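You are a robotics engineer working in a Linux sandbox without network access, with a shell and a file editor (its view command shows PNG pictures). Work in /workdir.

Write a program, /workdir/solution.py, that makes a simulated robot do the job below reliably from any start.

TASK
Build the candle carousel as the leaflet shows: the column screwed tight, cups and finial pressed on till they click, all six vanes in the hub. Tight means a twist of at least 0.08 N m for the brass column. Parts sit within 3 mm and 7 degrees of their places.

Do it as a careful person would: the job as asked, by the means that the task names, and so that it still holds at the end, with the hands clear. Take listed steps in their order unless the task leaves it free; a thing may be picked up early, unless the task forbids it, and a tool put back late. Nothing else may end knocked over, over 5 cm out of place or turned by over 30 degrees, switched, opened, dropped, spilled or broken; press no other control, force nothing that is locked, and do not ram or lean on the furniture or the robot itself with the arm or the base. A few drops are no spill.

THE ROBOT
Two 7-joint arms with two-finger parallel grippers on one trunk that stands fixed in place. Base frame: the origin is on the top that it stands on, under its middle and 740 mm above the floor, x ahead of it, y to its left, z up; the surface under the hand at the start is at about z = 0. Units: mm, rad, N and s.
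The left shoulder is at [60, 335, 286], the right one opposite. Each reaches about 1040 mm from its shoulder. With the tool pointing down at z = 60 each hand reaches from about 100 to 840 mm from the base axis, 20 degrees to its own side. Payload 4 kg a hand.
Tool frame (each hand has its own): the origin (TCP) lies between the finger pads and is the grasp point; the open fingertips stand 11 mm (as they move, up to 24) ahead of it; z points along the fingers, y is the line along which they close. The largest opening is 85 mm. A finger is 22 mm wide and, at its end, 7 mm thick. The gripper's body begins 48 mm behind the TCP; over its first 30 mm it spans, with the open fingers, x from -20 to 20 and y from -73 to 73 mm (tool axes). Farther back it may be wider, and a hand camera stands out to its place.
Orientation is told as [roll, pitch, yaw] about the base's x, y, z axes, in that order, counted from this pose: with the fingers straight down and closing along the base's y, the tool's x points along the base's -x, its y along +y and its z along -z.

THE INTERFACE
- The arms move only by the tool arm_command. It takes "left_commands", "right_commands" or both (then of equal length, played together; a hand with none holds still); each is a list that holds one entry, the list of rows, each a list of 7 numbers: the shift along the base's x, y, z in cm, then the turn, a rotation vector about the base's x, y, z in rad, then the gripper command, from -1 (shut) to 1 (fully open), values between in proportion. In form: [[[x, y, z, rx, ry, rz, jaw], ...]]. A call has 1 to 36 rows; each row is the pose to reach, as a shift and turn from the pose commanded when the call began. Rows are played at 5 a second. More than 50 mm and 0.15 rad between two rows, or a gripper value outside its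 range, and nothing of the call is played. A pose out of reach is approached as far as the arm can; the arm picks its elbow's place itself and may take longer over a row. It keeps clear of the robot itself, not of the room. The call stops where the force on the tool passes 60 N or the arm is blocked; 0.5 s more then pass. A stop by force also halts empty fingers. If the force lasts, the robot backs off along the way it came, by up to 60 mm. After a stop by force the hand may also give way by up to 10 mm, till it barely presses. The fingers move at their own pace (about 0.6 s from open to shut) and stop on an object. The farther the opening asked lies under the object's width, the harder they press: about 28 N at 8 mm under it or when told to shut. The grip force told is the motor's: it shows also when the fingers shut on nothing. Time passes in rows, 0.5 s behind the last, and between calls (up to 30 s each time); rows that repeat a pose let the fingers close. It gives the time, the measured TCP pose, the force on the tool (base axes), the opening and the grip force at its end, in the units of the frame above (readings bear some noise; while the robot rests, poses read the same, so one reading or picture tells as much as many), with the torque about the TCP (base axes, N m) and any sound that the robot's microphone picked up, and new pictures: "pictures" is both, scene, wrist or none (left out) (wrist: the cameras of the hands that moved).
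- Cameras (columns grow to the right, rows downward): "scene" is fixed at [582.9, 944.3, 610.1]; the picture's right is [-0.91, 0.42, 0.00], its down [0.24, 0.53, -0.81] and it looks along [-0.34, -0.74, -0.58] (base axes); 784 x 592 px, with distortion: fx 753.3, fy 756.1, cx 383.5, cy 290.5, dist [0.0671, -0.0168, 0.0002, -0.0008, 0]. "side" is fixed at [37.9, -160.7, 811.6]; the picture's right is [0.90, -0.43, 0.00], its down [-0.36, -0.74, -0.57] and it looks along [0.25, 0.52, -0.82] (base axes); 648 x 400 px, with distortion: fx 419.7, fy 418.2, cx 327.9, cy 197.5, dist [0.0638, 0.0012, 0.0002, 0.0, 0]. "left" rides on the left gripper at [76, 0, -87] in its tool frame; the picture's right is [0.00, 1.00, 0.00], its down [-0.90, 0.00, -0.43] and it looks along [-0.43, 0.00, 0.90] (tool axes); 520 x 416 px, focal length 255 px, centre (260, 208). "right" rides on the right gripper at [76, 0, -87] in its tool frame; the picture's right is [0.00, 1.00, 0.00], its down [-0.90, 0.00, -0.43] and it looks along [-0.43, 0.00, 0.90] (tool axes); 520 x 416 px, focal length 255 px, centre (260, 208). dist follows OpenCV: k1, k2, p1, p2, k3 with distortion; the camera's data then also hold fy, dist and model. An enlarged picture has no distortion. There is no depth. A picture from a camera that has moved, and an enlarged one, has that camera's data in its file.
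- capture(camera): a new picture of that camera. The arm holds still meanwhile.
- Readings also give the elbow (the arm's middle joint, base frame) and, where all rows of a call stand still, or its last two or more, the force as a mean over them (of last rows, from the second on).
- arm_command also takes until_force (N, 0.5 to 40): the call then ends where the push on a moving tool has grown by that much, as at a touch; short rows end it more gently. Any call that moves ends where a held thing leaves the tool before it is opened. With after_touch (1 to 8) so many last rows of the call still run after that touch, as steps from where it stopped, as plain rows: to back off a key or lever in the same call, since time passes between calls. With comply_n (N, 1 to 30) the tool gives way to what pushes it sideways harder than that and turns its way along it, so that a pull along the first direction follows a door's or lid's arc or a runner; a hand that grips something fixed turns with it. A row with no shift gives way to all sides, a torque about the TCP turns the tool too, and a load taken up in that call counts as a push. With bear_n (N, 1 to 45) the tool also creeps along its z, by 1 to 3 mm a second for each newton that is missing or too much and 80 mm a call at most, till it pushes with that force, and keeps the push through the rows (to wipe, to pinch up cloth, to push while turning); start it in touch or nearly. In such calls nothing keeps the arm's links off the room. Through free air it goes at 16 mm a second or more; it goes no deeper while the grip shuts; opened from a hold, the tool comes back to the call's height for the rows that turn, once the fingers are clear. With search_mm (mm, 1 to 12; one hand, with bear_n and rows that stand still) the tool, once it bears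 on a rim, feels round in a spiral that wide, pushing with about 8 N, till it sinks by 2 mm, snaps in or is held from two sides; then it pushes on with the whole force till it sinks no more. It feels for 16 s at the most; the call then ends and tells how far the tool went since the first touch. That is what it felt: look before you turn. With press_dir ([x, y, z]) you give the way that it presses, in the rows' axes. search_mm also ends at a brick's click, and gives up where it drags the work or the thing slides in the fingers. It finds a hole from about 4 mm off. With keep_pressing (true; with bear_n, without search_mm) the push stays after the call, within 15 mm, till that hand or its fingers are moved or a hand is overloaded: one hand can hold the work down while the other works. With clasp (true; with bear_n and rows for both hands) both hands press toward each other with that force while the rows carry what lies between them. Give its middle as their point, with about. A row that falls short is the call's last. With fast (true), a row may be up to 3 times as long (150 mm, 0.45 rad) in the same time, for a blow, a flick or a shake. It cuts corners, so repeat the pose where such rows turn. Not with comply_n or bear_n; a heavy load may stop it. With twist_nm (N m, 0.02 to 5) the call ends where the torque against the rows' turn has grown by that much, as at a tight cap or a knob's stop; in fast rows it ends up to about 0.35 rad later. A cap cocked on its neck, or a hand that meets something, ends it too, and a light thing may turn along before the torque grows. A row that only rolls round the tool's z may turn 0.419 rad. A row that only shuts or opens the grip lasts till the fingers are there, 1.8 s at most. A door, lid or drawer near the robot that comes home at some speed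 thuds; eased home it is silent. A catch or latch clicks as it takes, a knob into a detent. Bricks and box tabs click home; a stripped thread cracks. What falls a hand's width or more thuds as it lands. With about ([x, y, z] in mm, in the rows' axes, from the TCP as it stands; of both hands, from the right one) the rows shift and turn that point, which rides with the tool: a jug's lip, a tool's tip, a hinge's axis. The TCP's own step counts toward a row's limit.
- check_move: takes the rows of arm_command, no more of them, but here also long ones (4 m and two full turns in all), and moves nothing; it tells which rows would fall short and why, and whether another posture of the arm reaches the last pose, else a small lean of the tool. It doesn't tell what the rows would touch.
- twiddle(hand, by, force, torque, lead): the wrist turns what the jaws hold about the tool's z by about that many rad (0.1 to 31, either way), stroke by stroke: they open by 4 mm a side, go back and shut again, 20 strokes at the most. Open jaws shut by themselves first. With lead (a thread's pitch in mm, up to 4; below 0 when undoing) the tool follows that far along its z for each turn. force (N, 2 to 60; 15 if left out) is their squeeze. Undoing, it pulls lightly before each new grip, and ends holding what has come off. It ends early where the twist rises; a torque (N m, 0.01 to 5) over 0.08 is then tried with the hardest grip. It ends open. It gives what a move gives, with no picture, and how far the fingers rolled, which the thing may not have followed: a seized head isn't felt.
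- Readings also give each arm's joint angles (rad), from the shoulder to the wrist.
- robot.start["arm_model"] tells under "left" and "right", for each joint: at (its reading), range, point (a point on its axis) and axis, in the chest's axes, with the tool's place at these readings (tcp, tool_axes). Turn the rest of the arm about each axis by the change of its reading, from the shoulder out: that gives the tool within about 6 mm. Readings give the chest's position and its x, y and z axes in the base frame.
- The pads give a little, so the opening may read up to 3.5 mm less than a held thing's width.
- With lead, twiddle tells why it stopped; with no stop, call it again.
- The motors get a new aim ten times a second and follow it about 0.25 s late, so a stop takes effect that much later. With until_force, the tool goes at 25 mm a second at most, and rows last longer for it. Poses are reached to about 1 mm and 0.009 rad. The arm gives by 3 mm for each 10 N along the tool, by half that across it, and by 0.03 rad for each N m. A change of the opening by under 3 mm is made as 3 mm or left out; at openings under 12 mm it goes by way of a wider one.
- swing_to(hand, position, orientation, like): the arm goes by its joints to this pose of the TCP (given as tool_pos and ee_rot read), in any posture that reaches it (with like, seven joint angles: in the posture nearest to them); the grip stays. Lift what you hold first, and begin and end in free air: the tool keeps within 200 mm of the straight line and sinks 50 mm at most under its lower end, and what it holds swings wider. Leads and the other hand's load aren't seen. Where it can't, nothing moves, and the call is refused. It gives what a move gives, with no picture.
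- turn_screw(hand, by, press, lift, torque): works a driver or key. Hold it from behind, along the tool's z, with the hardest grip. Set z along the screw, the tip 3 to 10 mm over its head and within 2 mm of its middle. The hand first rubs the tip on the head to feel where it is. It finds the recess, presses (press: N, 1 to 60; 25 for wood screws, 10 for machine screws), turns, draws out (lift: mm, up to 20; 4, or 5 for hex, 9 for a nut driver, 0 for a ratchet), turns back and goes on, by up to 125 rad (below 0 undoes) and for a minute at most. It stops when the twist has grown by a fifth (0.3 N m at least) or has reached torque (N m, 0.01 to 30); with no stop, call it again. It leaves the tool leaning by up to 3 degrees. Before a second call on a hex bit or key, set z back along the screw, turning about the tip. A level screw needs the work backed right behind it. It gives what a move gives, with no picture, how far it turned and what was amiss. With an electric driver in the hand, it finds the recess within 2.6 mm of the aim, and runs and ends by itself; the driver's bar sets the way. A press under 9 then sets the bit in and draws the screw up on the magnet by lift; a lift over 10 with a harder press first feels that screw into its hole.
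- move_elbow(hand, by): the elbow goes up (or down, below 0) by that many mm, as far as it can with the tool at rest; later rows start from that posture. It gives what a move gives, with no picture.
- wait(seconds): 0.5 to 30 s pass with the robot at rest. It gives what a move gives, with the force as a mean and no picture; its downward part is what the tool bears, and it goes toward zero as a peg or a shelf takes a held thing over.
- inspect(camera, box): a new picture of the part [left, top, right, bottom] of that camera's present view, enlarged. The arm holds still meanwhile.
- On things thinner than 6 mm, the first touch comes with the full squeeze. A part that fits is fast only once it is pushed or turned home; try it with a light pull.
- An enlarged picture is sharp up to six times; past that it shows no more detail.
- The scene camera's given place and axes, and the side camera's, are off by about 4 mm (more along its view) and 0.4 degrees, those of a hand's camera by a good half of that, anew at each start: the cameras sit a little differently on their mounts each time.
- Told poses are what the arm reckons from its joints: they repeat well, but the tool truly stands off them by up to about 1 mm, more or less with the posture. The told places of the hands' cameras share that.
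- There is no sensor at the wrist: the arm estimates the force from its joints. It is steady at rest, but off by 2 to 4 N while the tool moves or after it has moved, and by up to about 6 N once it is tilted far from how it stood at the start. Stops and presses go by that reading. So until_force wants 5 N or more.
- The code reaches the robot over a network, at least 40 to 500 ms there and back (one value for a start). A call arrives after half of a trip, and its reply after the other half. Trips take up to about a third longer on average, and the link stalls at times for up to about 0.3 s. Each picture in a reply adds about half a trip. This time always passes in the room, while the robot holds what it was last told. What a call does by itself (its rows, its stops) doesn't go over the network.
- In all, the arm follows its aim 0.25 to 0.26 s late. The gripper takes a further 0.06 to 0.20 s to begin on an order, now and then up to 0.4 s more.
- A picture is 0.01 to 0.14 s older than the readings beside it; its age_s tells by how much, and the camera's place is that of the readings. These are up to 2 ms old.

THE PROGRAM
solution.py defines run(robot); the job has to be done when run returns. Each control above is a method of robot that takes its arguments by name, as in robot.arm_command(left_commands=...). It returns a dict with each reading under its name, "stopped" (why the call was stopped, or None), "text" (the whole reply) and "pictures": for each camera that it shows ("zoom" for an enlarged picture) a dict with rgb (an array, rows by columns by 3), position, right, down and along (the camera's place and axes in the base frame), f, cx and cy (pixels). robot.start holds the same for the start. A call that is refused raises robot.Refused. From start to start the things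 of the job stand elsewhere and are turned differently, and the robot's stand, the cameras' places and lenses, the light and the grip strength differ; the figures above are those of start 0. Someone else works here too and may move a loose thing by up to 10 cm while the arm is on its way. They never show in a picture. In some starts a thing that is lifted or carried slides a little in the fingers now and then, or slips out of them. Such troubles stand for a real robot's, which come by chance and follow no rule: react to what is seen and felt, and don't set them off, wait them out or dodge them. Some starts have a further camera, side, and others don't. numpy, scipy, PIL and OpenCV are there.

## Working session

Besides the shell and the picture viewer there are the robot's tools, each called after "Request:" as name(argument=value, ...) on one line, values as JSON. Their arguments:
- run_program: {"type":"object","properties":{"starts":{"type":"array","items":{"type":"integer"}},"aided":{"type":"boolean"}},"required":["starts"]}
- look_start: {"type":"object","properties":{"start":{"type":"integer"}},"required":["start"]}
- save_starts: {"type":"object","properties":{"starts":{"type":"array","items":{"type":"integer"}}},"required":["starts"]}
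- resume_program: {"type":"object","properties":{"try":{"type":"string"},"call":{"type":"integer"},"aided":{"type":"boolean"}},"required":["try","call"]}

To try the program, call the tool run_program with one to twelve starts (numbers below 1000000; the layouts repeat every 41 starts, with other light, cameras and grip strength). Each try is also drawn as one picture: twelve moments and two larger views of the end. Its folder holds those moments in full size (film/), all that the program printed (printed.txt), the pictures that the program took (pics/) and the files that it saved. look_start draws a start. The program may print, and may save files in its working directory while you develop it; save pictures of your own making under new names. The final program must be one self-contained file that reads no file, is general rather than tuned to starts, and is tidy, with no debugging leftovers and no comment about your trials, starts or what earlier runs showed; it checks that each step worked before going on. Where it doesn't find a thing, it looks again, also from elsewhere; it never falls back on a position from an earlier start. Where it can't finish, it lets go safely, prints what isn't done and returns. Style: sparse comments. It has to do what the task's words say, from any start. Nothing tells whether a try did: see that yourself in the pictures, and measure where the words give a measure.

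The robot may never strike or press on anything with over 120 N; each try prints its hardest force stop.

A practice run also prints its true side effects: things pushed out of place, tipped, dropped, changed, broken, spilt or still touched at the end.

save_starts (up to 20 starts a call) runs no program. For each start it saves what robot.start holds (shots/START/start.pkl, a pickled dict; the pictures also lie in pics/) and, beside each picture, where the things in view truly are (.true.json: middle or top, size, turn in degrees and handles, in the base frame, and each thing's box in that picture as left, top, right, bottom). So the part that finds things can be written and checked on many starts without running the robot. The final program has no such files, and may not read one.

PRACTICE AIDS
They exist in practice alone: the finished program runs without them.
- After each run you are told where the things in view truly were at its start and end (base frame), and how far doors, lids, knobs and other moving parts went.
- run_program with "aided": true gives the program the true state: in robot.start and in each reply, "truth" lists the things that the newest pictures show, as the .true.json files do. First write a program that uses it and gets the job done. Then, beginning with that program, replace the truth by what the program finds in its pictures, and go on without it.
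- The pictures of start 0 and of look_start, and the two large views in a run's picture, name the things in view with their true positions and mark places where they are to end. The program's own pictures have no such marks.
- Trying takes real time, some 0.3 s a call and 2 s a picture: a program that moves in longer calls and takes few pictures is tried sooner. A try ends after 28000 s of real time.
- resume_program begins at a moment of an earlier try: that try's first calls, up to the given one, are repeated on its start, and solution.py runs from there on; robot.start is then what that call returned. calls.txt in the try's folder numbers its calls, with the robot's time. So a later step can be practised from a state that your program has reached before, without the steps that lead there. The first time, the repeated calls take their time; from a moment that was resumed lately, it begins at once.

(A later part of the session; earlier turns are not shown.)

```bash
cd /workdir; wc -l src/*.py; cat build.py; cat ed.py; cat hook.py
```

```text
  283 src/a_shapes.py
  339 src/b_sight.py
  205 src/c_arm.py
  291 src/d_bench.py
  724 src/e_job.py
 1842 total
"""build.py [dev|final] [run_dir call]"""
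import sys,glob,pickle,base64
src=''.join(open(f).read() for f in sorted(glob.glob('/workdir/src/*.py')))
if sys.argv[1]=='dev':
    src+=open('/workdir/hook.py').read()
    if len(sys.argv)>2:
        st=pickle.load(open(sys.argv[2]+'/record.pkl','rb'))[1];n=int(sys.argv[3])
        src+=f'\n_RESUME=({n},{base64.b64encode(st[n])!r})\n'
compile(src,'s','exec');open('/workdir/solution.py','w').write(src);print(len(src.splitlines()),'lines')
def rep(f,*pairs):
    p='/workdir/'+f;s=open(p).read()
    for a,b in zip(pairs[::2],pairs[1::2]):
        assert s.count(a)==1,(f,s.count(a),a)
        s=s.replace(a,b)
    open(p,'w').write(s)


# ================================================================ dev hook (not in the final file)
import pickle as _pickle, time as _time, traceback as _tb, os as _os, base64 as _b64, zlib as _zlib, io as _io
np.set_printoptions(precision=1, suppress=True, linewidth=200)
_BAD, _MOST = [], 5
_NAMES = {BASE: 'base', COLUMN: 'column', CUP: 'cup', CANDLE: 'candle', HUB: 'hub', FINIAL: 'finial', VANE: 'vane'}
_MID = {CANDLE: (0, 0, 31), VANE: (36.5, 0, 17.4)}


class _Rec:
    def __init__(s, robot):
        s.r, s.Refused, s.start, s.n, s.log, s.truth, s.clock, s.last = robot, robot.Refused, robot.start, 0, [], [], 0, None
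        s.log.append(('start', {}, s.strip(robot.start)))

    def strip(s, reply):
        return {**reply, 'pictures': {k: {**v, 'rgb': None} for k, v in (reply.get('pictures') or {}).items()}}

    def __getattr__(s, name):
        def call(**kw):
            s.n += 1
            try:
                reply = getattr(s.r, name)(**kw)
            except s.Refused as e:
                s.log.append((name, kw, str(e))); _say('REFUSED', name, e); raise
            s.log.append((name, kw, s.strip(reply)))
            s.clock = reply.get('clock', s.clock)
            if reply.get('pictures'):
                s.truth = reply.get('truth') or []
            if reply.get('heard'): _say('heard', reply['heard'])
            if reply.get('stopped'): _say('stopped', name, reply['stopped'][:90])
            if name in ('swing_to', 'move_elbow'): _say('  ' + name, kw['hand'], reply[kw['hand'] + '_elbow'])
            if name == 'twiddle': _say('twiddle', reply.get('fingers rolled'), reply.get('strokes'))
            if name == 'check_move' and 'every row' not in reply['text']: _say('check_move', reply['text'][:150].replace('\n', ' '))
            return reply
        return call


def _say(*a):
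    line = ' '.join(map(str, (f'[{_R.n} {_R.clock:.0f}s]', *a))); _LOG.append(line)
    if type(_R.r).__name__ == 'Replay': print(line)


def _err(thing):
    c = [t for t in _R.truth if _NAMES[thing.shape] in t['name']]
    if not c: return 'no truth'
    m = apply(thing.pose, _MID.get(thing.shape, thing.shape.middle))
    t = min(c, key=lambda t: norm(m - t['centre']))
    return f"at {m} err {m - t['centre']} tilt {tilt(thing.pose) / DEG:.1f}/{t.get('tilt')} yaw {bearing(thing.pose[:3, 0]) / DEG:.0f}/{t['yaw']}"


def _patch(cls, name):
    def deco(f):
        old = getattr(cls, name); setattr(cls, name, lambda *a, **k: f(old, *a, **k))
    return deco


_measure, _agree = measure, [0]


def measure(*a, **k):
    out = _measure(*a, **k); _agree[0] = out[1]; _agree.append((a, k, out)); del _agree[1:-3]
    return out


@_patch(Bench, 'confirm')
def _(old, s, picture, thing, *a, **k):
    ok = old(s, picture, thing, *a, **k)
    _say('  confirm' if ok else '  reject', thing.shape.name, f'{_agree[0]:.2f}', _err(thing))
    return ok


@_patch(Job, 'measure_load')
def _(old, s, arm, picture):
    before = arm.load.pose.copy(); old(s, arm, picture)
    _say('  load', arm.load.shape.name, f'{_agree[0]:.2f}', 'moved', (arm.load.pose - before)[:3, 3], _err(arm.held()[0]), 'op', arm.opening)


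@_patch(Handler, 'pick')
def _(old, s, arm, part, rel, grip, *a):
    lean, yaw = lean_and_yaw(part.pose @ rel)
    _say('PICK', arm.side, part.shape.name, part.pose[:3, 3], f'tilt {tilt(part.pose) / DEG:.0f} lean {norm(lean) / DEG:.0f} yaw {yaw / DEG:.0f}')
    old(s, arm, part, rel, grip, *a)
    if a: _say('  got', arm.opening)


@_patch(Handler, 'set_down')
def _(old, s, arm, tool, *a):
    t = arm.held(tool)[0]
    _say('PUT', t.shape.name, t.middle, f'tilt {tilt(t.pose) / DEG:.0f} drop {t.bottom():.1f} lean {slant(tool) / DEG:.0f}')
    return old(s, arm, tool, *a)


_free_fit, _FITS = free_fit, []


def free_fit(pair, shape, middle, known):
    t, q = _free_fit(pair, shape, middle, known)
    _say('  STRAY', shape.name, f'{q:.2f}', f'bottom {t.bottom():.1f} up', t.pose[2, :3], _err(t))
    _FITS.append((_R.n, [(p.rgb.astype(np.uint8), p.eye, p.axes, p.focal, p.centre, p.cover) for p in pair], shape, middle, known, _R.truth))
    return t, q


@_patch(Job, 'insert')
def _(old, s, arm, host, seat):
    name = arm.load.shape.name
    if _DROPS.get(name) and _RND.random() < _DROPS[name][0]:
        _DROPS[name].pop(0)
        way = [p for c in [s.route(arm, s.lookout(arm, host, seat), arm.opening)] for a, b in zip([arm.pose] + c, c) for p in arm.way(a, b, 25)]
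        k = _RND.integers(1, min(9, len(way)) + 1); rows = arm.rows(way[:36]); k = min(k, len(rows))
        rows = rows[:k + 2] + [rows[:k + 2][-1]] * 2; rows = [r[:6] + [min(1, (arm.opening + 10) / 42.5 - 1) if i >= k - 1 else -1] for i, r in enumerate(rows)][:36]
        _say('DROP', name, 'at', way[k - 1][:3, 3])
        r = _R.arm_command(**{arm.side + '_commands': [rows]}); r['stopped'] = 'left the tool'; arm.asked = arm.opening + 10
        arm.note(r)
    old(s, arm, host, seat)


@_patch(Job, 'verify')
def _(old, s, *a):
    old(s, *a); _BAD.clear()


@_patch(Handler, 'seize')
def _(old, s, arm, part, width):
    o = s.other(arm)
    if o.load: _say('  MEET', f'{_agree[0]:.2f}', arm.pose[:3, 3], f'slants {slant(o.pose) / DEG:.0f} {slant(arm.pose) / DEG:.0f}', 'shifted', part.middle - o.held()[0].middle, _err(part))
    old(s, arm, part, width)


@_patch(Arm, 'feel')
def _(old, s, goal, *a):
    out = old(s, goal, *a)
    if a[1:]: _say('  feel off', s.pose[:3, 3] - goal[:3, 3])
    return out


class _P(_pickle.Pickler):
    def persistent_id(s, o):
        if isinstance(o, _Rec): return 'robot'
        if isinstance(o, Shape):
            for k, v in globals().items():
                if v is o: return k
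            return ('shape', o.name, o.colour, [p.tolist() for p in o.pieces])
        if isinstance(o, type) and o.__name__ in ('Thing', 'Arm', 'Job'): return o.__name__


class _U(_pickle.Unpickler):
    def persistent_load(s, k):
        if k == 'robot': return _R
        return Shape(k[1], k[2] if k[3:] else None, [np.array(p) for p in k[-1]]) if isinstance(k, tuple) else globals()[k]


@_patch(Job, 'advance')
def _(old, s):
    for arm in s.arms: arm.lens = {**arm.lens, 'rgb': np.zeros((416, 520, 3), np.uint8)}
    f = _io.BytesIO(); _P(f).dump(s); _STATES[_R.n] = _zlib.compress(f.getvalue())
    _say('-- advance', f'cpu {_time.process_time():.0f}')
    try:
        return old(s)
    except (Mishap, _R.Refused) as e:
        _say('MISHAP', e); _BAD.extend([1] * ('slipped' not in str(e)))
        if len(_BAD) >= _MOST:
            sh = next(sh for sh in LEAFLET if s.free_seats(sh) or s.slack(sh))
            if sh not in (CUP, CANDLE, FINIAL): raise SystemError('enough')
            _say('SKIP', sh.name); _BAD.clear(); LEAFLET.pop(sh); s.target = None
            COUNTS[sh] -= s.missing(sh)
        raise


for _name in ('tighten', 'press', 'shift_base', 'relay', 'put_aside', 'look_over', 'rescue', 'hand_over', 'shove'):
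    @_patch(Job, _name)
    def _(old, s, *a, _name=_name, **k):
        _say(_name.upper(), *[getattr(getattr(x, 'shape', x), 'name', '') for x in a]); return old(s, *a, **k)


@_patch(Bench, 'view')
def _(old, s, arm, goal):
    _say('  view', arm.side, goal[:3, 3]); return old(s, arm, goal)


@_patch(Bench, 'park')
def _(old, s, arm, afresh=False):
    if afresh: _say('NO ROUTE', arm.side, arm.pose[:3, 3])
    return old(s, arm, afresh)


_STATES, _RESUME, _LOG, _DROPS, _RND, _SCENARIO = {}, None, [], {}, np.random.default_rng(), None


def run(robot):
    global _R
    _R = _Rec(robot)
    try:
        if _RESUME:
            _R.n = _RESUME[0]
            job = _U(_io.BytesIO(_zlib.decompress(_b64.b64decode(_RESUME[1])))).load()
        else:
            job = Job(_R)
        (_SCENARIO or Job.build)(job)
    except Exception:
        print(_tb.format_exc()[-500:] if len(_BAD) < _MOST else 'enough')
    finally:
        _say('END')
        if type(robot).__name__ != 'Replay': 
            _P(open('fits.pkl', 'wb')).dump(_FITS); _pickle.dump((_R.log, _STATES), open('record.pkl', 'wb')); open('log.txt', 'w').write('\n'.join(_LOG) + '\n')
```

```bash
cd /workdir; cat src/a_shapes.py src/c_arm.py
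```

```text
"""Builds the candle carousel: column, cups, candles, hub, finial, vanes.

Every part is a union of convex pieces. The same model serves to find the part by its
colour, to measure it by its edges, and to keep the hands clear of it. Units: mm, rad, N.
"""
from collections import namedtuple
from functools import cached_property, lru_cache
from itertools import chain, islice, product, takewhile

import cv2
import numpy as np
from numpy.linalg import inv, norm
from scipy.ndimage import map_coordinates
from scipy.spatial import ConvexHull, cKDTree
from scipy.spatial.transform import Rotation

DEG = np.pi / 180
UP = np.array([0., 0., 1.])
FAR = 25
WORKSPACE = np.array([[-150, -150], [800, 800]])


# ---------------------------------------------------------------- poses

def frame(origin=(0, 0, 0), axes=np.eye(3)):
    T = np.eye(4)
    T[:3, :3], T[:3, 3] = axes, origin
    return T


def shift(x=0, y=0, z=0):
    return frame((x, y, z))


def turn(x=0, y=0, z=0):
    return frame(axes=Rotation.from_rotvec([x, y, z]).as_matrix())


def apply(T, points):
    return np.asarray(points, float) @ T[:3, :3].T + T[:3, 3]


def unit(v):
    return v / (norm(v, axis=-1, keepdims=True) + 1e-12)


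def wrap(angle, period=2 * np.pi):
    return (angle + period / 2) % period - period / 2


def bearing(v):
    return np.arctan2(v[1], v[0])


def tilt(T):
    return np.arccos(np.clip(T[2, 2], -1, 1))


def apart(A, B):
    return norm(A[:2, 3] - B[:2, 3])


def between(a, b):
    """The shortest rotation vector that takes direction a to direction b."""
    axis = np.cross(a, b)
    return unit(axis) * np.arctan2(norm(axis), a @ b)


def on_table(T):
    return shift(*T[:2, 3]) @ turn(z=bearing(T[:3, 0]))


def in_workspace(point):
    return (WORKSPACE[0] < point[:2]).all() and (point[:2] < WORKSPACE[1]).all()


FINGERS_DOWN = turn(y=np.pi)


# ---------------------------------------------------------------- shapes

def ring(radius, z, count=None):
    a = np.linspace(0, 2 * np.pi, count or int(11 * np.sqrt(radius)) + 4, endpoint=False)
    return np.c_[radius * np.cos(a), radius * np.sin(a), np.full(len(a), z)]


def lathe(*profile):
    count = len(ring(max(r for r, _ in profile), 0))
    return np.vstack([ring(r, z, count) for r, z in profile])


def box(xs, ys, zs):
    return np.array(list(product(xs, ys, zs)), float)


def loop(points):
    points = np.asarray(points, float)
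    return np.stack([points, np.roll(points, -1, 0)], 1)


def creases(corners):
    """The twelve edges of a box."""
    return np.array([corners[[i, i | bit]] for i in range(8) for bit in (1, 2, 4) if not i & bit])


def along(segments, lengths, step):
    """Evenly spaced points on segments, and the segment that each lies on."""
    ends = np.cumsum(lengths)
    s = np.arange(step / 2, ends[-1], step)
    k = np.searchsorted(ends, s)
    t = ((ends[k] - s) / lengths[k])[:, None]
    return segments[k, 0] * t + segments[k, 1] * (1 - t), k


class Shape:
    """Convex pieces, and the lines that show on them besides their outlines."""

    def __init__(self, name, colour, pieces, lines=(), period=0):
        self.name, self.colour, self.pieces, self.period = name, colour, pieces, period
        self.lines = np.concatenate([np.zeros((0, 2, 3)), *lines])
        self.planes = [np.unique(ConvexHull(p).equations.round(4), axis=0) for p in pieces]
        self.corners = np.vstack(pieces)
        self.low, self.high = self.corners.min(0), self.corners.max(0)
        self.middle = (self.low + self.high) / 2
        self.size = norm(self.corners - self.middle, axis=1).max()

    def gap(self, points):
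        """How far the points lie outside; an underestimate near corners."""
        return np.min([(points @ p[:, :3].T + p[:, 3]).max(1) for p in self.planes], 0)

    @lru_cache(None)
    def skin(self):
        step = max(3, self.size / 11)
        grid = box(*[np.linspace(a, b, int((b - a) / step) + 2) for a, b in zip(self.low, self.high)])
        gap = self.gap(grid)
        outline = self.corners[np.unique((self.corners / 3).round(), axis=0, return_index=True)[1]]
        for piece in self.pieces:
            edges = piece[ConvexHull(piece).simplices[:, :2]]
            outline = np.vstack([outline, along(edges, norm(edges[:, 0] - edges[:, 1], axis=1), step)[0]])
        points = np.vstack([outline, grid[(gap < .1) & (gap > -step)]])
        return points[np.unique((points / step).round(), axis=0, return_index=True)[1]]

    @lru_cache(None)
    def above(self, z):
        return Shape(self.name, self.colour, [np.maximum(p, (-np.inf, -np.inf, z)) for p in self.pieces])

    def hides(self, points, eye):
        hidden = np.zeros(len(points), bool)
        points = points + 1.8 * unit(eye - points)
        for planes in self.planes:
            height = points @ planes[:, :3].T + planes[:, 3] + .3
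            rate = (eye - points) @ planes[:, :3].T + 1e-9
            cross = -height / rate
            enter = np.where(rate < 0, cross, 0).max(1)
            leave = np.where(rate > 0, cross, 1).min(1)
            hidden |= np.maximum(enter, 0) < leave
        return hidden


class Thing:
    """A shape at a pose, with the parts that have been fitted to it."""
    doubt = 0  # how unsure its height and tilt are, up to 1

    def __init__(self, shape, pose):
        self.shape, self.pose, self.fitted = shape, pose, []

    @property
    def middle(self):
        return apply(self.pose, self.shape.middle)

    def corners(self):
        return apply(self.pose, self.shape.corners)

    def bottom(self):
        return self.corners()[:, 2].min()

    def skin(self):
        return apply(self.pose, self.shape.skin())

    def gap(self, points):
        local = apply(inv(self.pose), points)
        near = local[((local > self.shape.low - FAR) & (local < self.shape.high + FAR)).all(1)]
        return min(self.shape.gap(near).min(), FAR) if len(near) else FAR

    def hides(self, points, eye):
        back = inv(self.pose)
        return self.shape.hides(apply(back, points), apply(back, eye))

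    def family(self, but=None):
        return [self] + [member for part in self.fitted if part.shape is not but for member in part.family(but)]

    def whole(self):
        """The thing and its fitted parts as one shape, without the hub, which turns by itself."""
        parts = [(inv(self.pose) @ member.pose, member.shape) for member in self.family(but=HUB)]
        return Thing(Shape(self.shape.name, self.shape.colour, [apply(T, p) for T, s in parts for p in s.pieces],
                           [apply(T, s.lines) for T, s in parts], self.shape.period), self.pose)

    def move_to(self, pose):
        change = pose @ inv(self.pose)
        for member in self.family():
            member.pose = change @ member.pose


SOCKETS = [turn(z=k * 120 * DEG) @ shift(56.1, 0, 15) for k in range(3)]
SLOTS = [turn(z=k * 60 * DEG) @ shift(19, 0, 5) for k in range(6)]
SLOT_MOUTH = [(-6.75, -3.2, 17), (6.75, -3.2, 17), (6.75, 3.2, 17), (-6.75, 3.2, 17)]

BASE = Shape('base', 'green', [lathe((74.9, 0), (74.9, 19), (74.5, 19.9)), lathe((2.85, 20), (2.85, 30))],
             [loop(apply(s, ring(12.2, 4.9))) for s in SOCKETS], 120 * DEG)
COLUMN = Shape('column', 'gold', [lathe((14, 0), (14, 12), (7, 20.5)), lathe((7, 20.5), (7, 118)),
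                                  lathe((2.5, 118), (2.5, 138), (.5, 141))],
               [loop(ring(14, 12)), loop(ring(7, 118))])
CUP = Shape('cup', 'gold', [lathe((11, 0), (11, 21.5)), lathe((14, 23.2), (14, 24))],
            [loop(ring(14, 24)), loop(ring(7.7, 24))])
CANDLE = Shape('candle', 'red', [lathe((6.5, 0), (6.5, 53), (3, 57))])
HUB = Shape('hub', 'red', [lathe((28, 0), (28, 22)), lathe((8, 22), (8, 27)), lathe((4, 27), (4, 34), (3, 35))],
            [loop(ring(28, 22)), loop(ring(8, 27))] + [loop(apply(s, SLOT_MOUTH)) for s in SLOTS], 60 * DEG)
FINIAL = Shape('finial', 'gold', [lathe((7.1, 0), (9.1, 3), (10.05, 7), (9.85, 11), (9.2, 16), (7.3, 21),
                                        (5, 26), (2.8, 30), (.6, 32))])
STEM = box((-5.5, 36), (-2, 2), (17, 32))
BLADE = np.vstack([ring(r, z, n) + (x, side * y, 0) for r, n, x, y in ((2, 8, 30, 7.55), (12.5, 32, 65.8, 5.1))
                   for side in (1, -1) for z in (-1, 1)])
VANE = Shape('vane', 'wood', [box((-5.5, 5.5), (-2, 2), (0, 17)), STEM, apply(shift(z=25.2) @ turn(x=30 * DEG), BLADE)],
             [creases(STEM)], 360 * DEG)
SHEET_FACE = turn(y=-30 * DEG)
SHEET = Shape('leaflet', None, [apply(SHEET_FACE, box((-1, 0), (-210, 210), (0, 305)))])
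EASEL = Shape('leaflet', None, [np.vstack([box((-220, 1), (-212, 212), (0,)), box((-165,), (-212, 212), (288,))])])
PEDESTAL = Shape('pedestal', None, [lathe((52, 0), (52, 340))])
LOWER_ARM = Shape('arm', None, [box((-45, 45), (-45, 45), (0, 300))])


# how parts rest on a flat top: a round part's tilts in degrees, and what is down in a vane's own frame
REST_TILTS = {COLUMN: (0, 93.8), CUP: (0, 82.6, 180), CANDLE: (0, 90), HUB: (0, 90, 152.5), FINIAL: (0, 110.8)}
VANE_RESTS = unit(np.array([(-.193, .981, 0), (-.193, -.981, 0), (0, -.731, .682)]))


def to_rest(thing):
    """The least turn that lets the part rest on a flat top."""
    rests = VANE_RESTS if thing.shape is VANE else [
        apply(turn(z=bearing(-thing.pose[2])) @ turn(y=-angle * DEG), -UP) for angle in REST_TILTS[thing.shape]]
    return min((between(thing.pose[:3, :3] @ down, -UP) for down in rests), key=norm)


def rack(first, last):
    """The wooden rack under parts that stand from one place to the other."""
    shape = Shape('rack', 'wood', [box((-16, norm(last - first) + 16), (-15, 15), (0, 20))])
    return Thing(shape, shift(*first[:2]) @ turn(z=bearing(last - first)))


def pad_tip(opening):
    """How far the fingertips stand ahead of the TCP."""
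    return 24.2 + 57.15 * (np.sqrt(1 - (opening / 114.3 - .103) ** 2) - .9947)


def pad_sides(opening):
    """The light sides of the pads, which face the hand's camera."""
    tip, half = pad_tip(opening), opening / 2
    return Shape('pads', None, [box((10.99, 11), (s * (half + 1.62), s * (half + 6.65)), (tip - 38.2, tip - 4.1))
                                for s in (1, -1)])


@lru_cache(None)
def fingers(opening):
    tip, half = pad_tip(opening), opening / 2
    pieces = [box((-20, 20), (-20, 20), (-75, -48))]
    for s in (1, -1):
        pad = [box((-11, 11), (s * half, s * (half + 6.7)), (tip - 38, tip))]
        back = [box((-8, 8), (s * (half + 6), s * (half + 13)), (tip - 6.5,)),
                box((-14, 14), (s * (half + 6), s * (half + 21)), (tip - 42,))]
        links = [box((-20, 20), (s * (half + 3), s * (half + 30)), (tip - 47, tip - 42)),
                 box((-20, 20), (s * 5, s * (65 + half / 5)), (-75, -60))]
        pieces += [np.vstack(part) for part in (pad, back, links)]
    return Shape('fingers', None, pieces)


@lru_cache(None)
def hand(opening, filled=False):
    """The hand up to the wrist; if filled, with the space that the pads shut on."""
    between_pads = [box((-11, 11), (-opening / 2 - 1, opening / 2 + 1), (-48, pad_tip(opening)))] * filled
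    body = [box((-32, 32), (-50, 50), (-100, -72)), box((-56, 42), (-42, 42), (-150, -85)),
            box((40, 98), (-16, 16), (-120, -83)), box((-50, 80), (-50, 50), (-175, -145)),
            box((-55, 55), (-55, 55), (-330, -175))]
    return Shape('hand', None, fingers(opening).pieces + between_pads + body)


# ---------------------------------------------------------------- arms

UPPER_ARM, FOREARM, WRIST = 420.8, 314.3, 309.5


class Mishap(Exception):
    """Something went wrong that a fresh look, near that place, and another go may mend."""

    def __init__(self, text, near=None):
        super().__init__(text)
        self.near = near


def tool_pose(point, yaw, lean=0):
    return shift(*point) @ turn(z=yaw) @ FINGERS_DOWN @ turn(y=lean)


def lean_and_yaw(pose):
    lean = between(-UP, pose[:3, 2])
    return lean, bearing(-(turn(*-lean) @ pose)[:3, 0])


def slant(pose):
    """How far the fingers point away from straight down."""
    return np.pi - tilt(pose)


def backed(tool, part):
    """The tool drawn back along its axis till the fingertips are clear of the part."""
    nearest = min(apply(inv(tool), member.corners())[:, 2].min() for member in part.family())
    return tool @ shift(z=min(nearest - 38, -30))


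class Arm:
    def __init__(self, robot, side):
        self.robot, self.side, start = robot, side, robot.start
        joints = start['arm_model'][side]['point']
        self.shoulder = np.add(start['chest position'], [*joints[0][:2], joints[1][2]])
        self.asked, self.load, self.sounds, self.misses = 85, None, '', 0
        self.note(start)
        self.lens, self.home = start['pictures'][side], self.joints
        self.mount = inv(self.pose) @ camera_pose(self.lens)
        self.calibrated = self.staying = False

    def note(self, reply):
        axes = Rotation.from_euler('xyz', reply[f'{self.side}_ee_rot']).as_matrix()
        self.pose = frame(reply[f'{self.side}_tool_pos'], axes) @ FINGERS_DOWN
        self.opening, self.elbow = reply[f'{self.side}_opening'], np.array(reply[f'{self.side}_elbow'])
        self.joints = list(reply[f'{self.side}_joint angles'])
        self.sounds += str(reply.get('heard', ''))
        if self.load and (self.opening < self.held_at / 3 or 'left the tool' in (reply['stopped'] or '')):
            part, self.load = self.held()[0], None
            raise Mishap(f'the {part.shape.name} slipped out of the fingers', part.middle)
        return reply

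    def hold(self, thing):
        self.load, self.held_at, self.misses = Thing(thing.shape, inv(self.pose) @ thing.pose), self.opening, 0

    def held(self, pose=None):
        pose = self.pose if pose is None else pose
        return [Thing(self.load.shape, pose @ self.load.pose)] if self.load else []

    def wrist(self, pose):
        return apply(pose, (0, 0, -WRIST)) - self.shoulder

    def forearm(self, pose):
        """The direction from the elbow to the wrist, with the elbow up."""
        wrist = self.wrist(pose)
        dip = np.arccos(np.clip((FOREARM ** 2 + wrist @ wrist - UPPER_ARM ** 2) / (2 * FOREARM * norm(wrist)), -1, 1))
        return np.cos(dip) * unit(wrist) + np.sin(dip) * np.cross(unit(np.cross(UP, wrist)), unit(wrist))

    def limbs(self, pose, opening):
        wrist, limbs = apply(pose, (0, 0, -WRIST)), [Thing(hand(round(opening), True), pose)]
        if wrist[2] < 360:
            limbs.append(Thing(LOWER_ARM, shift(*wrist) @ turn(*between(UP, -self.forearm(pose)))))
        return limbs

    def bend(self, pose):
        """By how much the wrist bends, and to which side; 0 is the usual side, toward the shoulder."""
        forearm, side = self.forearm(pose), unit(np.cross(UP, self.wrist(pose)))
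        return np.arccos(forearm @ pose[:3, 2]), bearing([np.cross(side, forearm) @ pose[:3, 2], side @ pose[:3, 2]])

    def roll(self, pose):
        """How far the last joint stands from the middle of its range."""
        return wrap(lean_and_yaw(pose)[1] - bearing(self.wrist(pose)) - np.pi)

    def slack(self, point):
        """How far inside the arm's reach a point lies, with the fingers down."""
        span = norm(point + WRIST * UP - self.shoulder)
        return min(span - 249, 724 - span)

    def reaches(self, pose, most_roll=160 * DEG):
        return (249 < norm(self.wrist(pose)) < 724 and abs(self.roll(pose)) <= most_roll
                and self.bend(pose)[0] < 114 * DEG)

    def mark(self, tool, opening, clearance, back=40, lift=20):
        """Rates a pose of the hand by the room round it and behind it; below 0 it is of no use."""
        poses = [tool, tool @ shift(z=-back)]
        if not all(map(self.reaches, (*poses, shift(z=lift) @ tool))) or Thing(hand(round(opening)), tool).bottom() < 1:
            return -99
        room = min(clearance(*self.limbs(p, opening)) for p in poses[:1 + (slant(tool) > .1)])
        return min(room, 12) - 1 - abs(self.roll(tool)) / 3

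    def strain(self, pose):
        """How far the arm is from the middle of its ranges."""
        bend, side = self.bend(pose)
        return norm([self.roll(pose) / 2.5, (norm(self.wrist(pose)) - 490) / 200, bend - .9, side / 1.6]) ** 2

    def way(self, a, b, step=40, angle=.13):
        """Poses from a to b; the hand turns the way round that its last joint allows."""
        (lean_a, yaw_a), (lean_b, yaw_b) = lean_and_yaw(a), lean_and_yaw(b)
        yaw = wrap(yaw_b - yaw_a)
        if abs(yaw) > .2:
            yaw = self.roll(b) - self.roll(a) + wrap(bearing(self.wrist(b)) - bearing(self.wrist(a)))
        move, lean = b[:3, 3] - a[:3, 3], lean_b - lean_a
        count = int(max(norm(move) / step, (abs(yaw) + norm(lean)) / angle)) + 1
        return [shift(*a[:3, 3] + t * move) @ turn(*lean_a + t * lean) @ turn(z=yaw_a + t * yaw) @ FINGERS_DOWN
                for t in np.arange(1, count + 1) / count]

    def rows(self, poses):
        turns = Rotation.from_matrix([p[:3, :3] @ self.pose[:3, :3].T for p in poses]).as_rotvec()
        for k in range(1, len(turns)):
            if norm(turns[k] - turns[k - 1]) > np.pi:
                turns[k] -= 2 * np.pi * unit(turns[k])
        shifts = [(p[:3, 3] - self.pose[:3, 3]) / 10 for p in poses]
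        return np.c_[shifts, turns, np.full(len(poses), self.asked / 42.5 - 1)].tolist()

    def allows(self, *goals):
        poses = [p for a, b in zip((self.pose, *goals), goals) for p in self.way(a, b, 90, .5)]
        reply = self.robot.check_move(**{f'{self.side}_commands': [self.rows(poses)]})
        return 'every row is in reach' in reply['text']

    def play(self, poses, **options):
        """Runs through the poses; tells why the arm was stopped, if it was."""
        while poses:
            rows = list(takewhile(lambda row: norm(row[3:6]) < 3, self.rows(poses[:36])))
            reply = self.note(self.robot.arm_command(**{f'{self.side}_commands': [rows]}, **options))
            if reply['stopped']:
                return reply['stopped']
            poses = poses[len(rows):]

    def move(self, *goals, step=None):
        """Goes through the goals. Where the wrist changes sides the elbow swings out, so it is raised on the way."""
        step = step or (25 if self.load else 40)
        poses = [p for a, b in zip((self.pose, *goals), goals) if a is not b for p in [*self.way(a, b, step), b]]
        while poses:
            swing = abs(wrap(np.diff([self.bend(pose)[1] for pose in (self.pose, *poses)]))).cumsum()
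            count = max(2, np.searchsorted(swing, .7))
            stopped, poses = self.play(poses[:count]), poses[count:]
            if stopped or poses:
                self.raise_elbow()
            if stopped:
                raise Mishap(f'the {self.side} arm was stopped: {stopped}')

    def raise_elbow(self):
        if abs((self.elbow - self.shoulder) @ unit(np.cross(UP, self.wrist(self.pose)))) > 70:
            self.note(self.robot.move_elbow(hand=self.side, by=200))

    def error(self, goal):
        """How far the fingertips are from where they should be."""
        return norm(apply(self.pose, (0, 0, 30)) - apply(goal, (0, 0, 30)))

    def settle(self, goal):
        for _ in range(4):
            self.move(goal, step=20)
            if self.error(goal) < .45:
                break

    def feel(self, goal, force, step=4):
        """Goes to the goal unless it touches something first."""
        return bool(self.play([*self.way(self.pose, goal, step), goal], until_force=force))

    def grip(self, opening):
        self.asked = opening
        if opening:
            self.load = None
        self.play([self.pose])

    def picture(self, data, pose):
        picture = Picture(data, pose @ self.mount)
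        picture.cover = [Thing(fingers(round(self.opening)), pose), *self.held(pose)]
        return picture

    def look(self, points=None, margin=8):
        """A picture of the hand's camera, enlarged round the points."""
        if points is None:
            return self.picture(self.robot.capture(camera=self.side)['pictures'][self.side], self.pose)
        whole = self.picture(self.lens, self.pose)
        pixels = np.clip(whole.project(points), 0, whole.extent)
        half = np.ptp(pixels, axis=0) / 2 + margin * whole.scale(np.mean(points, 0))
        half = whole.extent * np.clip((half / whole.extent).max(), .11, .5)
        middle = np.clip((pixels.min(0) + pixels.max(0)) / 2, half, whole.extent - half)
        corners = [int(round(v)) for v in (*middle - half, *middle + half)]
        return self.picture(self.robot.inspect(camera=self.side, box=corners)['pictures']['zoom'], self.pose)

    def calibrate(self):
        """Finds where the camera truly sits, from the pads in its picture."""
        pads = Thing(pad_sides(85.2), self.pose)
        picture = self.look(pads.corners())
        picture.cover = []
        seen, agrees = measure(picture, pads, (), (8, 7, 9, 0, 0, 0), (3, 3, 3, 0, 0, 0), self.pose[:3, :3])
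        if agrees > .6:
            self.mount, self.calibrated = inv(seen) @ self.pose @ self.mount, True
```

```bash
cd /workdir; cat src/d_bench.py
```

```text
# ---------------------------------------------------------------- what is on the table

COUNTS = {BASE: 1, COLUMN: 1, CUP: 3, CANDLE: 3, HUB: 1, FINIAL: 1, VANE: 6}
RACKED = {CANDLE: shift(z=5), VANE: shift(z=8) @ turn(y=2 * DEG)}

VIEWS = {'left': [(290, 450, 360, -45, -12), (375, 535, 360, -45, -12), (330, 470, 330, -135, 0),
                  (480, 480, 330, -60, 0), (400, 400, 350, -225, 0), (330, 280, 340, -135, 0)],
         'right': [(170, 110, 280, -135, 0), (120, 110, 240, -45, 0), (250, 160, 330, -225, 0)]}
PARKING = {'left': tool_pose((350, 600, 340), -45 * DEG), 'right': tool_pose((190, -110, 360), -90 * DEG)}


class Bench:
    """Keeps track of the things on the table and moves the hands among them."""

    def __init__(self, robot):
        self.left, self.right = self.arms = Arm(robot, 'left'), Arm(robot, 'right')
        self.fixtures = [Thing(PEDESTAL, shift(*arm.shoulder[:2])) for arm in self.arms]
        self.loose, self.racks, self.leaflet, self.ground = [], [], None, None
        self.base, self.hint, self.chance = Thing(BASE, np.eye(4)), None, np.random.default_rng(0)

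    def things(self, but=()):
        known = [member for thing in self.loose for member in thing.family()]
        return [t for t in known + self.racks + self.fixtures + [self.leaflet] if t and t not in but]

    def other(self, arm):
        return self.right if arm is self.left else self.left

    def missing(self, shape):
        known = self.loose + self.base.family()[1:] + self.left.held() + self.right.held()
        return COUNTS[shape] - sum(thing.shape is shape for thing in known)

    def screens(self, thing):
        """What may hide parts of the thing."""
        foot = thing.pose[:3, 3]
        racked = thing.shape in RACKED and tilt(thing.pose) < .1 and 2 < foot[2] < 12
        near = [t for t in self.things(but=[thing]) if norm(t.middle - thing.middle) < 200]
        return near + ([rack(foot, foot + thing.pose[:3, 1] / 100)] if racked else [])

    # ------------------------------------------------------------ moving

    def room(self, but=(), extra=()):
        """A function that tells how far some bodies stay from everything else."""
        points = np.vstack([t.skin() for t in self.things([self.leaflet, *but]) + list(extra)])

        def clearance(*bodies):
            gaps = [body.gap(points) for body in bodies]
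            if self.leaflet:
                # Behind the leaflet there may be a wall.
                gaps += [self.leaflet.gap(body.skin()) - 4 for body in bodies]
                gaps += [apply(inv(self.leaflet.pose), body.corners())[:, 0].min() - EASEL.low[0] for body in bodies]
            return min(gaps)
        return clearance

    def route(self, arm, goal, opening, then=()):
        """The corners of the shortest way to the goal that is clear and in reach, or None."""
        other = self.other(arm)
        if goal is not PARKING[arm.side] and not other.staying:
            self.park(other)
        clearance = self.room(extra=[Thing(hand(round(other.opening)), other.pose), *other.held()])

        def gap(pose, width=opening):
            if not arm.reaches(pose, np.pi):
                return -99
            bodies = arm.limbs(pose, width) + arm.held(pose)
            return min(clearance(*bodies), *(body.bottom() + 7 for body in bodies))

        def exits(pose, width, most=9):
            least, found = min(most, gap(pose, width) - 2), [(0, pose)]
            inward = unit(1.2 * UP - unit(arm.wrist(pose) * (1, 1, 0)))
            for way in [UP] + [-pose[:3, 2]] * int(slant(pose) > .1) + [inward] * int(norm(arm.wrist(pose)) > 480):
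                steps = ((far, shift(*far * way) @ pose) for far in (12, 25, 38, 55, 75, 95, 120, 145, 170, 200, 230))
                found += list(takewhile(lambda step: gap(step[1], width) > least, steps))[::2]
            found = [step for step in found if min(gap(step[1]), gap(step[1], width)) > 9]
            if self.hint is None or not found:
                return found
            return [step for step in found if step[1][2, 3] >= min(225, max(s[1][2, 3] for s in found))]

        starts = exits(arm.pose, arm.opening) or exits(arm.pose, arm.opening, -2)
        pairs = sorted(product(starts, exits(goal, opening)), key=lambda pair: pair[0][0] + pair[1][0])
        clear = ([a, b, goal] for (_, a), (_, b) in pairs if all(gap(p) > 9 for p in arm.way(a, b, 15, .15)))
        return next((corners for corners in islice(clear, 0, 24, 3) if arm.allows(*corners, *then)), None)

    def travel(self, arm, goal, opening=None):
        width = arm.opening if opening is None else opening
        corners = self.route(arm, goal, width)
        if not corners:
            self.park(arm, afresh=True)
            corners = self.route(arm, goal, width)
        if not corners:
            raise Mishap(f'the {arm.side} hand has no clear way')
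        if opening not in (None, arm.asked):
            arm.move(corners.pop(0))
            arm.grip(opening)
        arm.move(*corners)
        arm.raise_elbow()
        if arm.error(goal) > 1.5:
            arm.move(goal)
        if arm.error(goal) > 8:
            raise Mishap(f'the {arm.side} hand fell short')

    def parked(self, arm):
        return arm.error(PARKING[arm.side]) < 30

    def park(self, arm, afresh=False):
        """Takes the arm out of the way; where no straight way will do, by its joints and high up."""
        goal = PARKING[arm.side]
        if self.parked(arm) and not afresh:
            return
        arm.raise_elbow()
        corners = self.route(arm, goal, arm.opening)
        if corners:
            arm.move(*corners)
        else:
            top = shift(*-60 * arm.pose[:3, 2]) @ arm.pose
            arm.move(top, shift(*-80 * unit(arm.wrist(top)[:2]), max(0, 380 - top[2, 3])) @ top)
            if arm.pose[2, 3] < 300:
                raise Mishap(f'the {arm.side} hand has no clear way')
        if not corners or arm.joints[5] * arm.home[5] < 0:
            angles = Rotation.from_matrix((goal @ FINGERS_DOWN)[:3, :3]).as_euler('xyz').tolist()
            arm.note(arm.robot.swing_to(hand=arm.side, position=goal[:3, 3].tolist(), orientation=angles, like=arm.home))
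        arm.raise_elbow()

    # ------------------------------------------------------------ looking

    def rounds(self, *arms):
        return [(arm, tool_pose((x, y, z), yaw * DEG, lean * DEG))
                for arm in arms for x, y, z, yaw, lean in VIEWS[arm.side]]

    def views_of(self, point):
        """Arms and poses that look at a place from four sides."""
        for side in np.array([135, -45, 45, -135]) * DEG:
            pose = shift(*point[:2]) @ turn(z=side) @ tool_pose((45, 0, 255), np.pi)
            for arm in sorted(self.arms, key=self.parked):
                if not arm.load and arm.mark(pose, 85, self.room(), 0, 0) > 8 and self.route(arm, pose, 85):
                    yield arm, pose
                    break

    def view(self, arm, pose):
        self.travel(arm, pose, None if arm.load else 85)
        if not arm.calibrated and not arm.load:
            arm.calibrate()
        return arm.look()

    def survey(self):
        """Finds the leaflet, the parts and the stretch of table that they stand on."""
        for arm in self.arms:
            arm.move(shift(z=max(0, 360 - arm.pose[2, 3])) @ arm.pose)
        for arm in reversed(self.arms):
            arm.move(PARKING[arm.side])
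            arm.raise_elbow()
            arm.home = arm.joints
        pictures = []
        for arm, pose in self.rounds(self.left):
            pictures.append(self.view(arm, pose))
            self.leaflet = find_leaflet(pictures) if len(pictures) > 1 else None
            if self.leaflet:
                break
        shapes = [shape for shape in COUNTS if shape is not VANE]
        self.take_in(self.left, pictures[-1], shapes)
        self.search(shapes, self.rounds(self.left, self.right))
        self.search([VANE], self.rounds(self.right, self.left))
        if len(self.loose) < 5:
            raise Mishap('the parts are not in sight')
        self.ground = ConvexHull([thing.middle[:2] for thing in self.loose]).equations

    def search(self, shapes, views):
        """Goes through the views till all parts of these shapes are known."""
        views = iter(views)
        while any(map(self.missing, shapes)) and (view := next(views, None)):
            picture = self.view(*view)
            self.take_in(view[0], picture, shapes)
            if self.hint is not None:
                self.find_strays(view[0], picture, [shape for shape in shapes if shape is not BASE])

    def take_in(self, arm, picture, shapes):
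        """Forgets what is no longer in its place, and adds the missing parts that stand upright in the picture."""
        for thing in list(self.loose):
            others = self.screens(thing)
            if picture.shows(thing.skin(), others).mean() > .6 and fill(picture, thing, others) < .1:
                self.loose.remove(thing)
        hidden = picture.silhouette(picture.cover + self.things()).astype(np.float32)
        found, closeups = [], []
        for shape in filter(self.missing, shapes):
            rest = RACKED.get(shape, np.eye(4))
            visible = shape.above(20 - rest[2, 3]) if shape in RACKED else shape
            found += [(score, Thing(shape, thing.pose)) for score, thing in
                      sightings(picture, visible, rest, (shape is VANE) * 2 * np.pi, hidden)[:self.missing(shape) * 2 + 4]]
        for _, thing in sorted(found, key=lambda f: -f[0]):
            skin = thing.skin()
            if not self.missing(thing.shape) or any(t.gap(skin) < -1 for t in self.things(but=self.racks)):
                continue
            if thing.shape in RACKED and self.hint is not None and all(r.gap(skin) > 0 for r in self.racks):
                continue
            if picture.shows(skin).mean() > .6:
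                closeup = next((c for c in closeups if (abs(c.project(skin) / c.extent - .5) < .48).all()
                                and c.scale(thing.middle) * thing.shape.size > 35), None)
                if closeup is None:
                    closeups.append(closeup := arm.look(skin, 25))
                self.add(closeup, thing)

    def add(self, picture, thing):
        if thing.shape is BASE:
            self.base.move_to(shift(*thing.pose[:2, 3]) @ turn(z=bearing(self.base.pose[:3, 0])))
            thing = self.base
        least = .45 if self.hint is None or thing is self.base else .55
        if not self.confirm(picture, thing, least, spread=(7, 7, 0, 0, 0, .25 if thing.shape is VANE else np.pi)):
            return
        if thing is self.base:
            turns = [Thing(thing.whole().shape, thing.pose @ turn(z=k * BASE.period)) for k in range(3)]
            thing.move_to(max(turns, key=lambda t: agreement(picture, t) + .04 * (t is turns[0])).pose)
        if fill(picture, thing, self.screens(thing)) > .15:
            for other in self.loose:
                if thing.shape in RACKED and other.shape is thing.shape and apart(thing.pose, other.pose) < 70:
                    self.racks.append(rack(other.pose[:3, 3], thing.pose[:3, 3]))
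            self.loose.append(thing)

    def stations(self, arm, point):
        """Two more poses to look at a point from, roughly square to each other from where the hand is."""
        around, clearance = point + ring(25, 0, 8), self.room()

        def merit(offset):
            pose = shift(*offset) @ arm.pose
            return arm.picture(arm.lens, pose).shows(around, self.things()).sum() - norm(pose[:3, 3] - point) / 300

        offsets = [offset for offset in sorted(ring(100, 0, 12), key=merit, reverse=True)
                   if arm.mark(shift(*offset) @ arm.pose, 85, clearance, 0, 0) > 8]
        square = [offset for offset in offsets if abs(unit(offset) @ unit(offsets[0])) < .6]
        return [pose for pose in (shift(*offset) @ arm.pose for offset in offsets[:1] + square[:1]) if arm.allows(pose)]

    def find_strays(self, arm, picture, shapes):
        """Measures, from three sides, what has the colour of a missing part and lies anyhow."""
        spots = [(shape, pixel, picture.at_height(pixel, 10))
                 for shape in filter(self.missing, shapes) for pixel in patches(picture, shape, self.things())]
        spots = sorted(spots, key=lambda spot: norm(spot[2][:2] - self.hint[:2]))[:3]
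        stations = self.stations(arm, spots[0][2]) if spots else []
        if not stations:
            return

        def closeup(shape, point):
            return arm.look([point], 1.5 * shape.size + 10)

        firsts = [closeup(shape, point) for shape, _, point in spots]
        second, leads = self.view(arm, stations[0]), []
        for (shape, pixel, _), first in zip(spots, firsts):
            if again := patches(second, shape, self.things()):
                points, miss = triangulate(picture, [pixel], second, again)
                miss[abs(points[:, 2] - 100) > 125] = 99
                if miss.min() < shape.size / 2:
                    middle = points[miss.argmin()]
                    leads.append((shape, middle, [first, closeup(shape, middle)]))
        if leads and stations[1:]:
            self.travel(arm, stations[1])
        for shape, middle, pictures in leads:
            if self.missing(shape):
                pictures += [closeup(shape, middle) for _ in stations[1:]]
                thing, agrees = free_fit(pictures, shape, middle, self.things())
                if agrees > .42 and all(norm(t.middle - thing.middle) > 6 for t in self.things()):
                    self.adopt(thing, np.mean([picture.eye for picture in pictures], 0))

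    def adopt(self, thing, eye):
        """Notes a stray part, set exactly on the table, a rack or the base if it nearly is."""
        resting = norm(to_rest(thing)) * thing.shape.size < 4
        settled, ray = nudge(thing, [0, 0, 0, *to_rest(thing) * resting]), thing.middle - eye
        thing.doubt = 1
        for level in (0, 20):
            if abs(settled.bottom() - level) < 4.5:
                thing = nudge(settled, [*ray * (level - settled.bottom()) / ray[2], 0, 0, 0])
                thing.doubt = .2 if resting else .6
        self.loose.append(thing)

    def confirm(self, picture, thing, least, **how):
        """Measures the thing in the picture; False if it is not there."""
        model, others = thing, self.screens(thing)
        if thing is self.base:
            model, others = thing.whole(), [t for t in others if t not in thing.family(but=HUB)]
        pose, agrees = measure(picture, model, others, **how)
        if agrees > least:
            thing.move_to(pose)
        return agrees > least

    def check(self, arm, thing, picture=None):
        """Measures a thing from close by."""
        picture = picture or arm.look(thing.corners())
        wobble = .05 * (1 if thing.shape is HUB and thing not in self.loose else thing.doubt)
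        spin = np.pi if thing.shape is HUB and tilt(thing.pose) < .12 else .1
        if not self.confirm(picture, thing, .38, spread=(5, 5, 0, 0, 0, spin),
                            sigma=(5, 5, 2.5 * thing.doubt, wobble, wobble, .2)):
            self.loose.remove(thing if thing in self.loose else self.base)
            raise Mishap(f'the {thing.shape.name} is not where it was', thing.middle)
```

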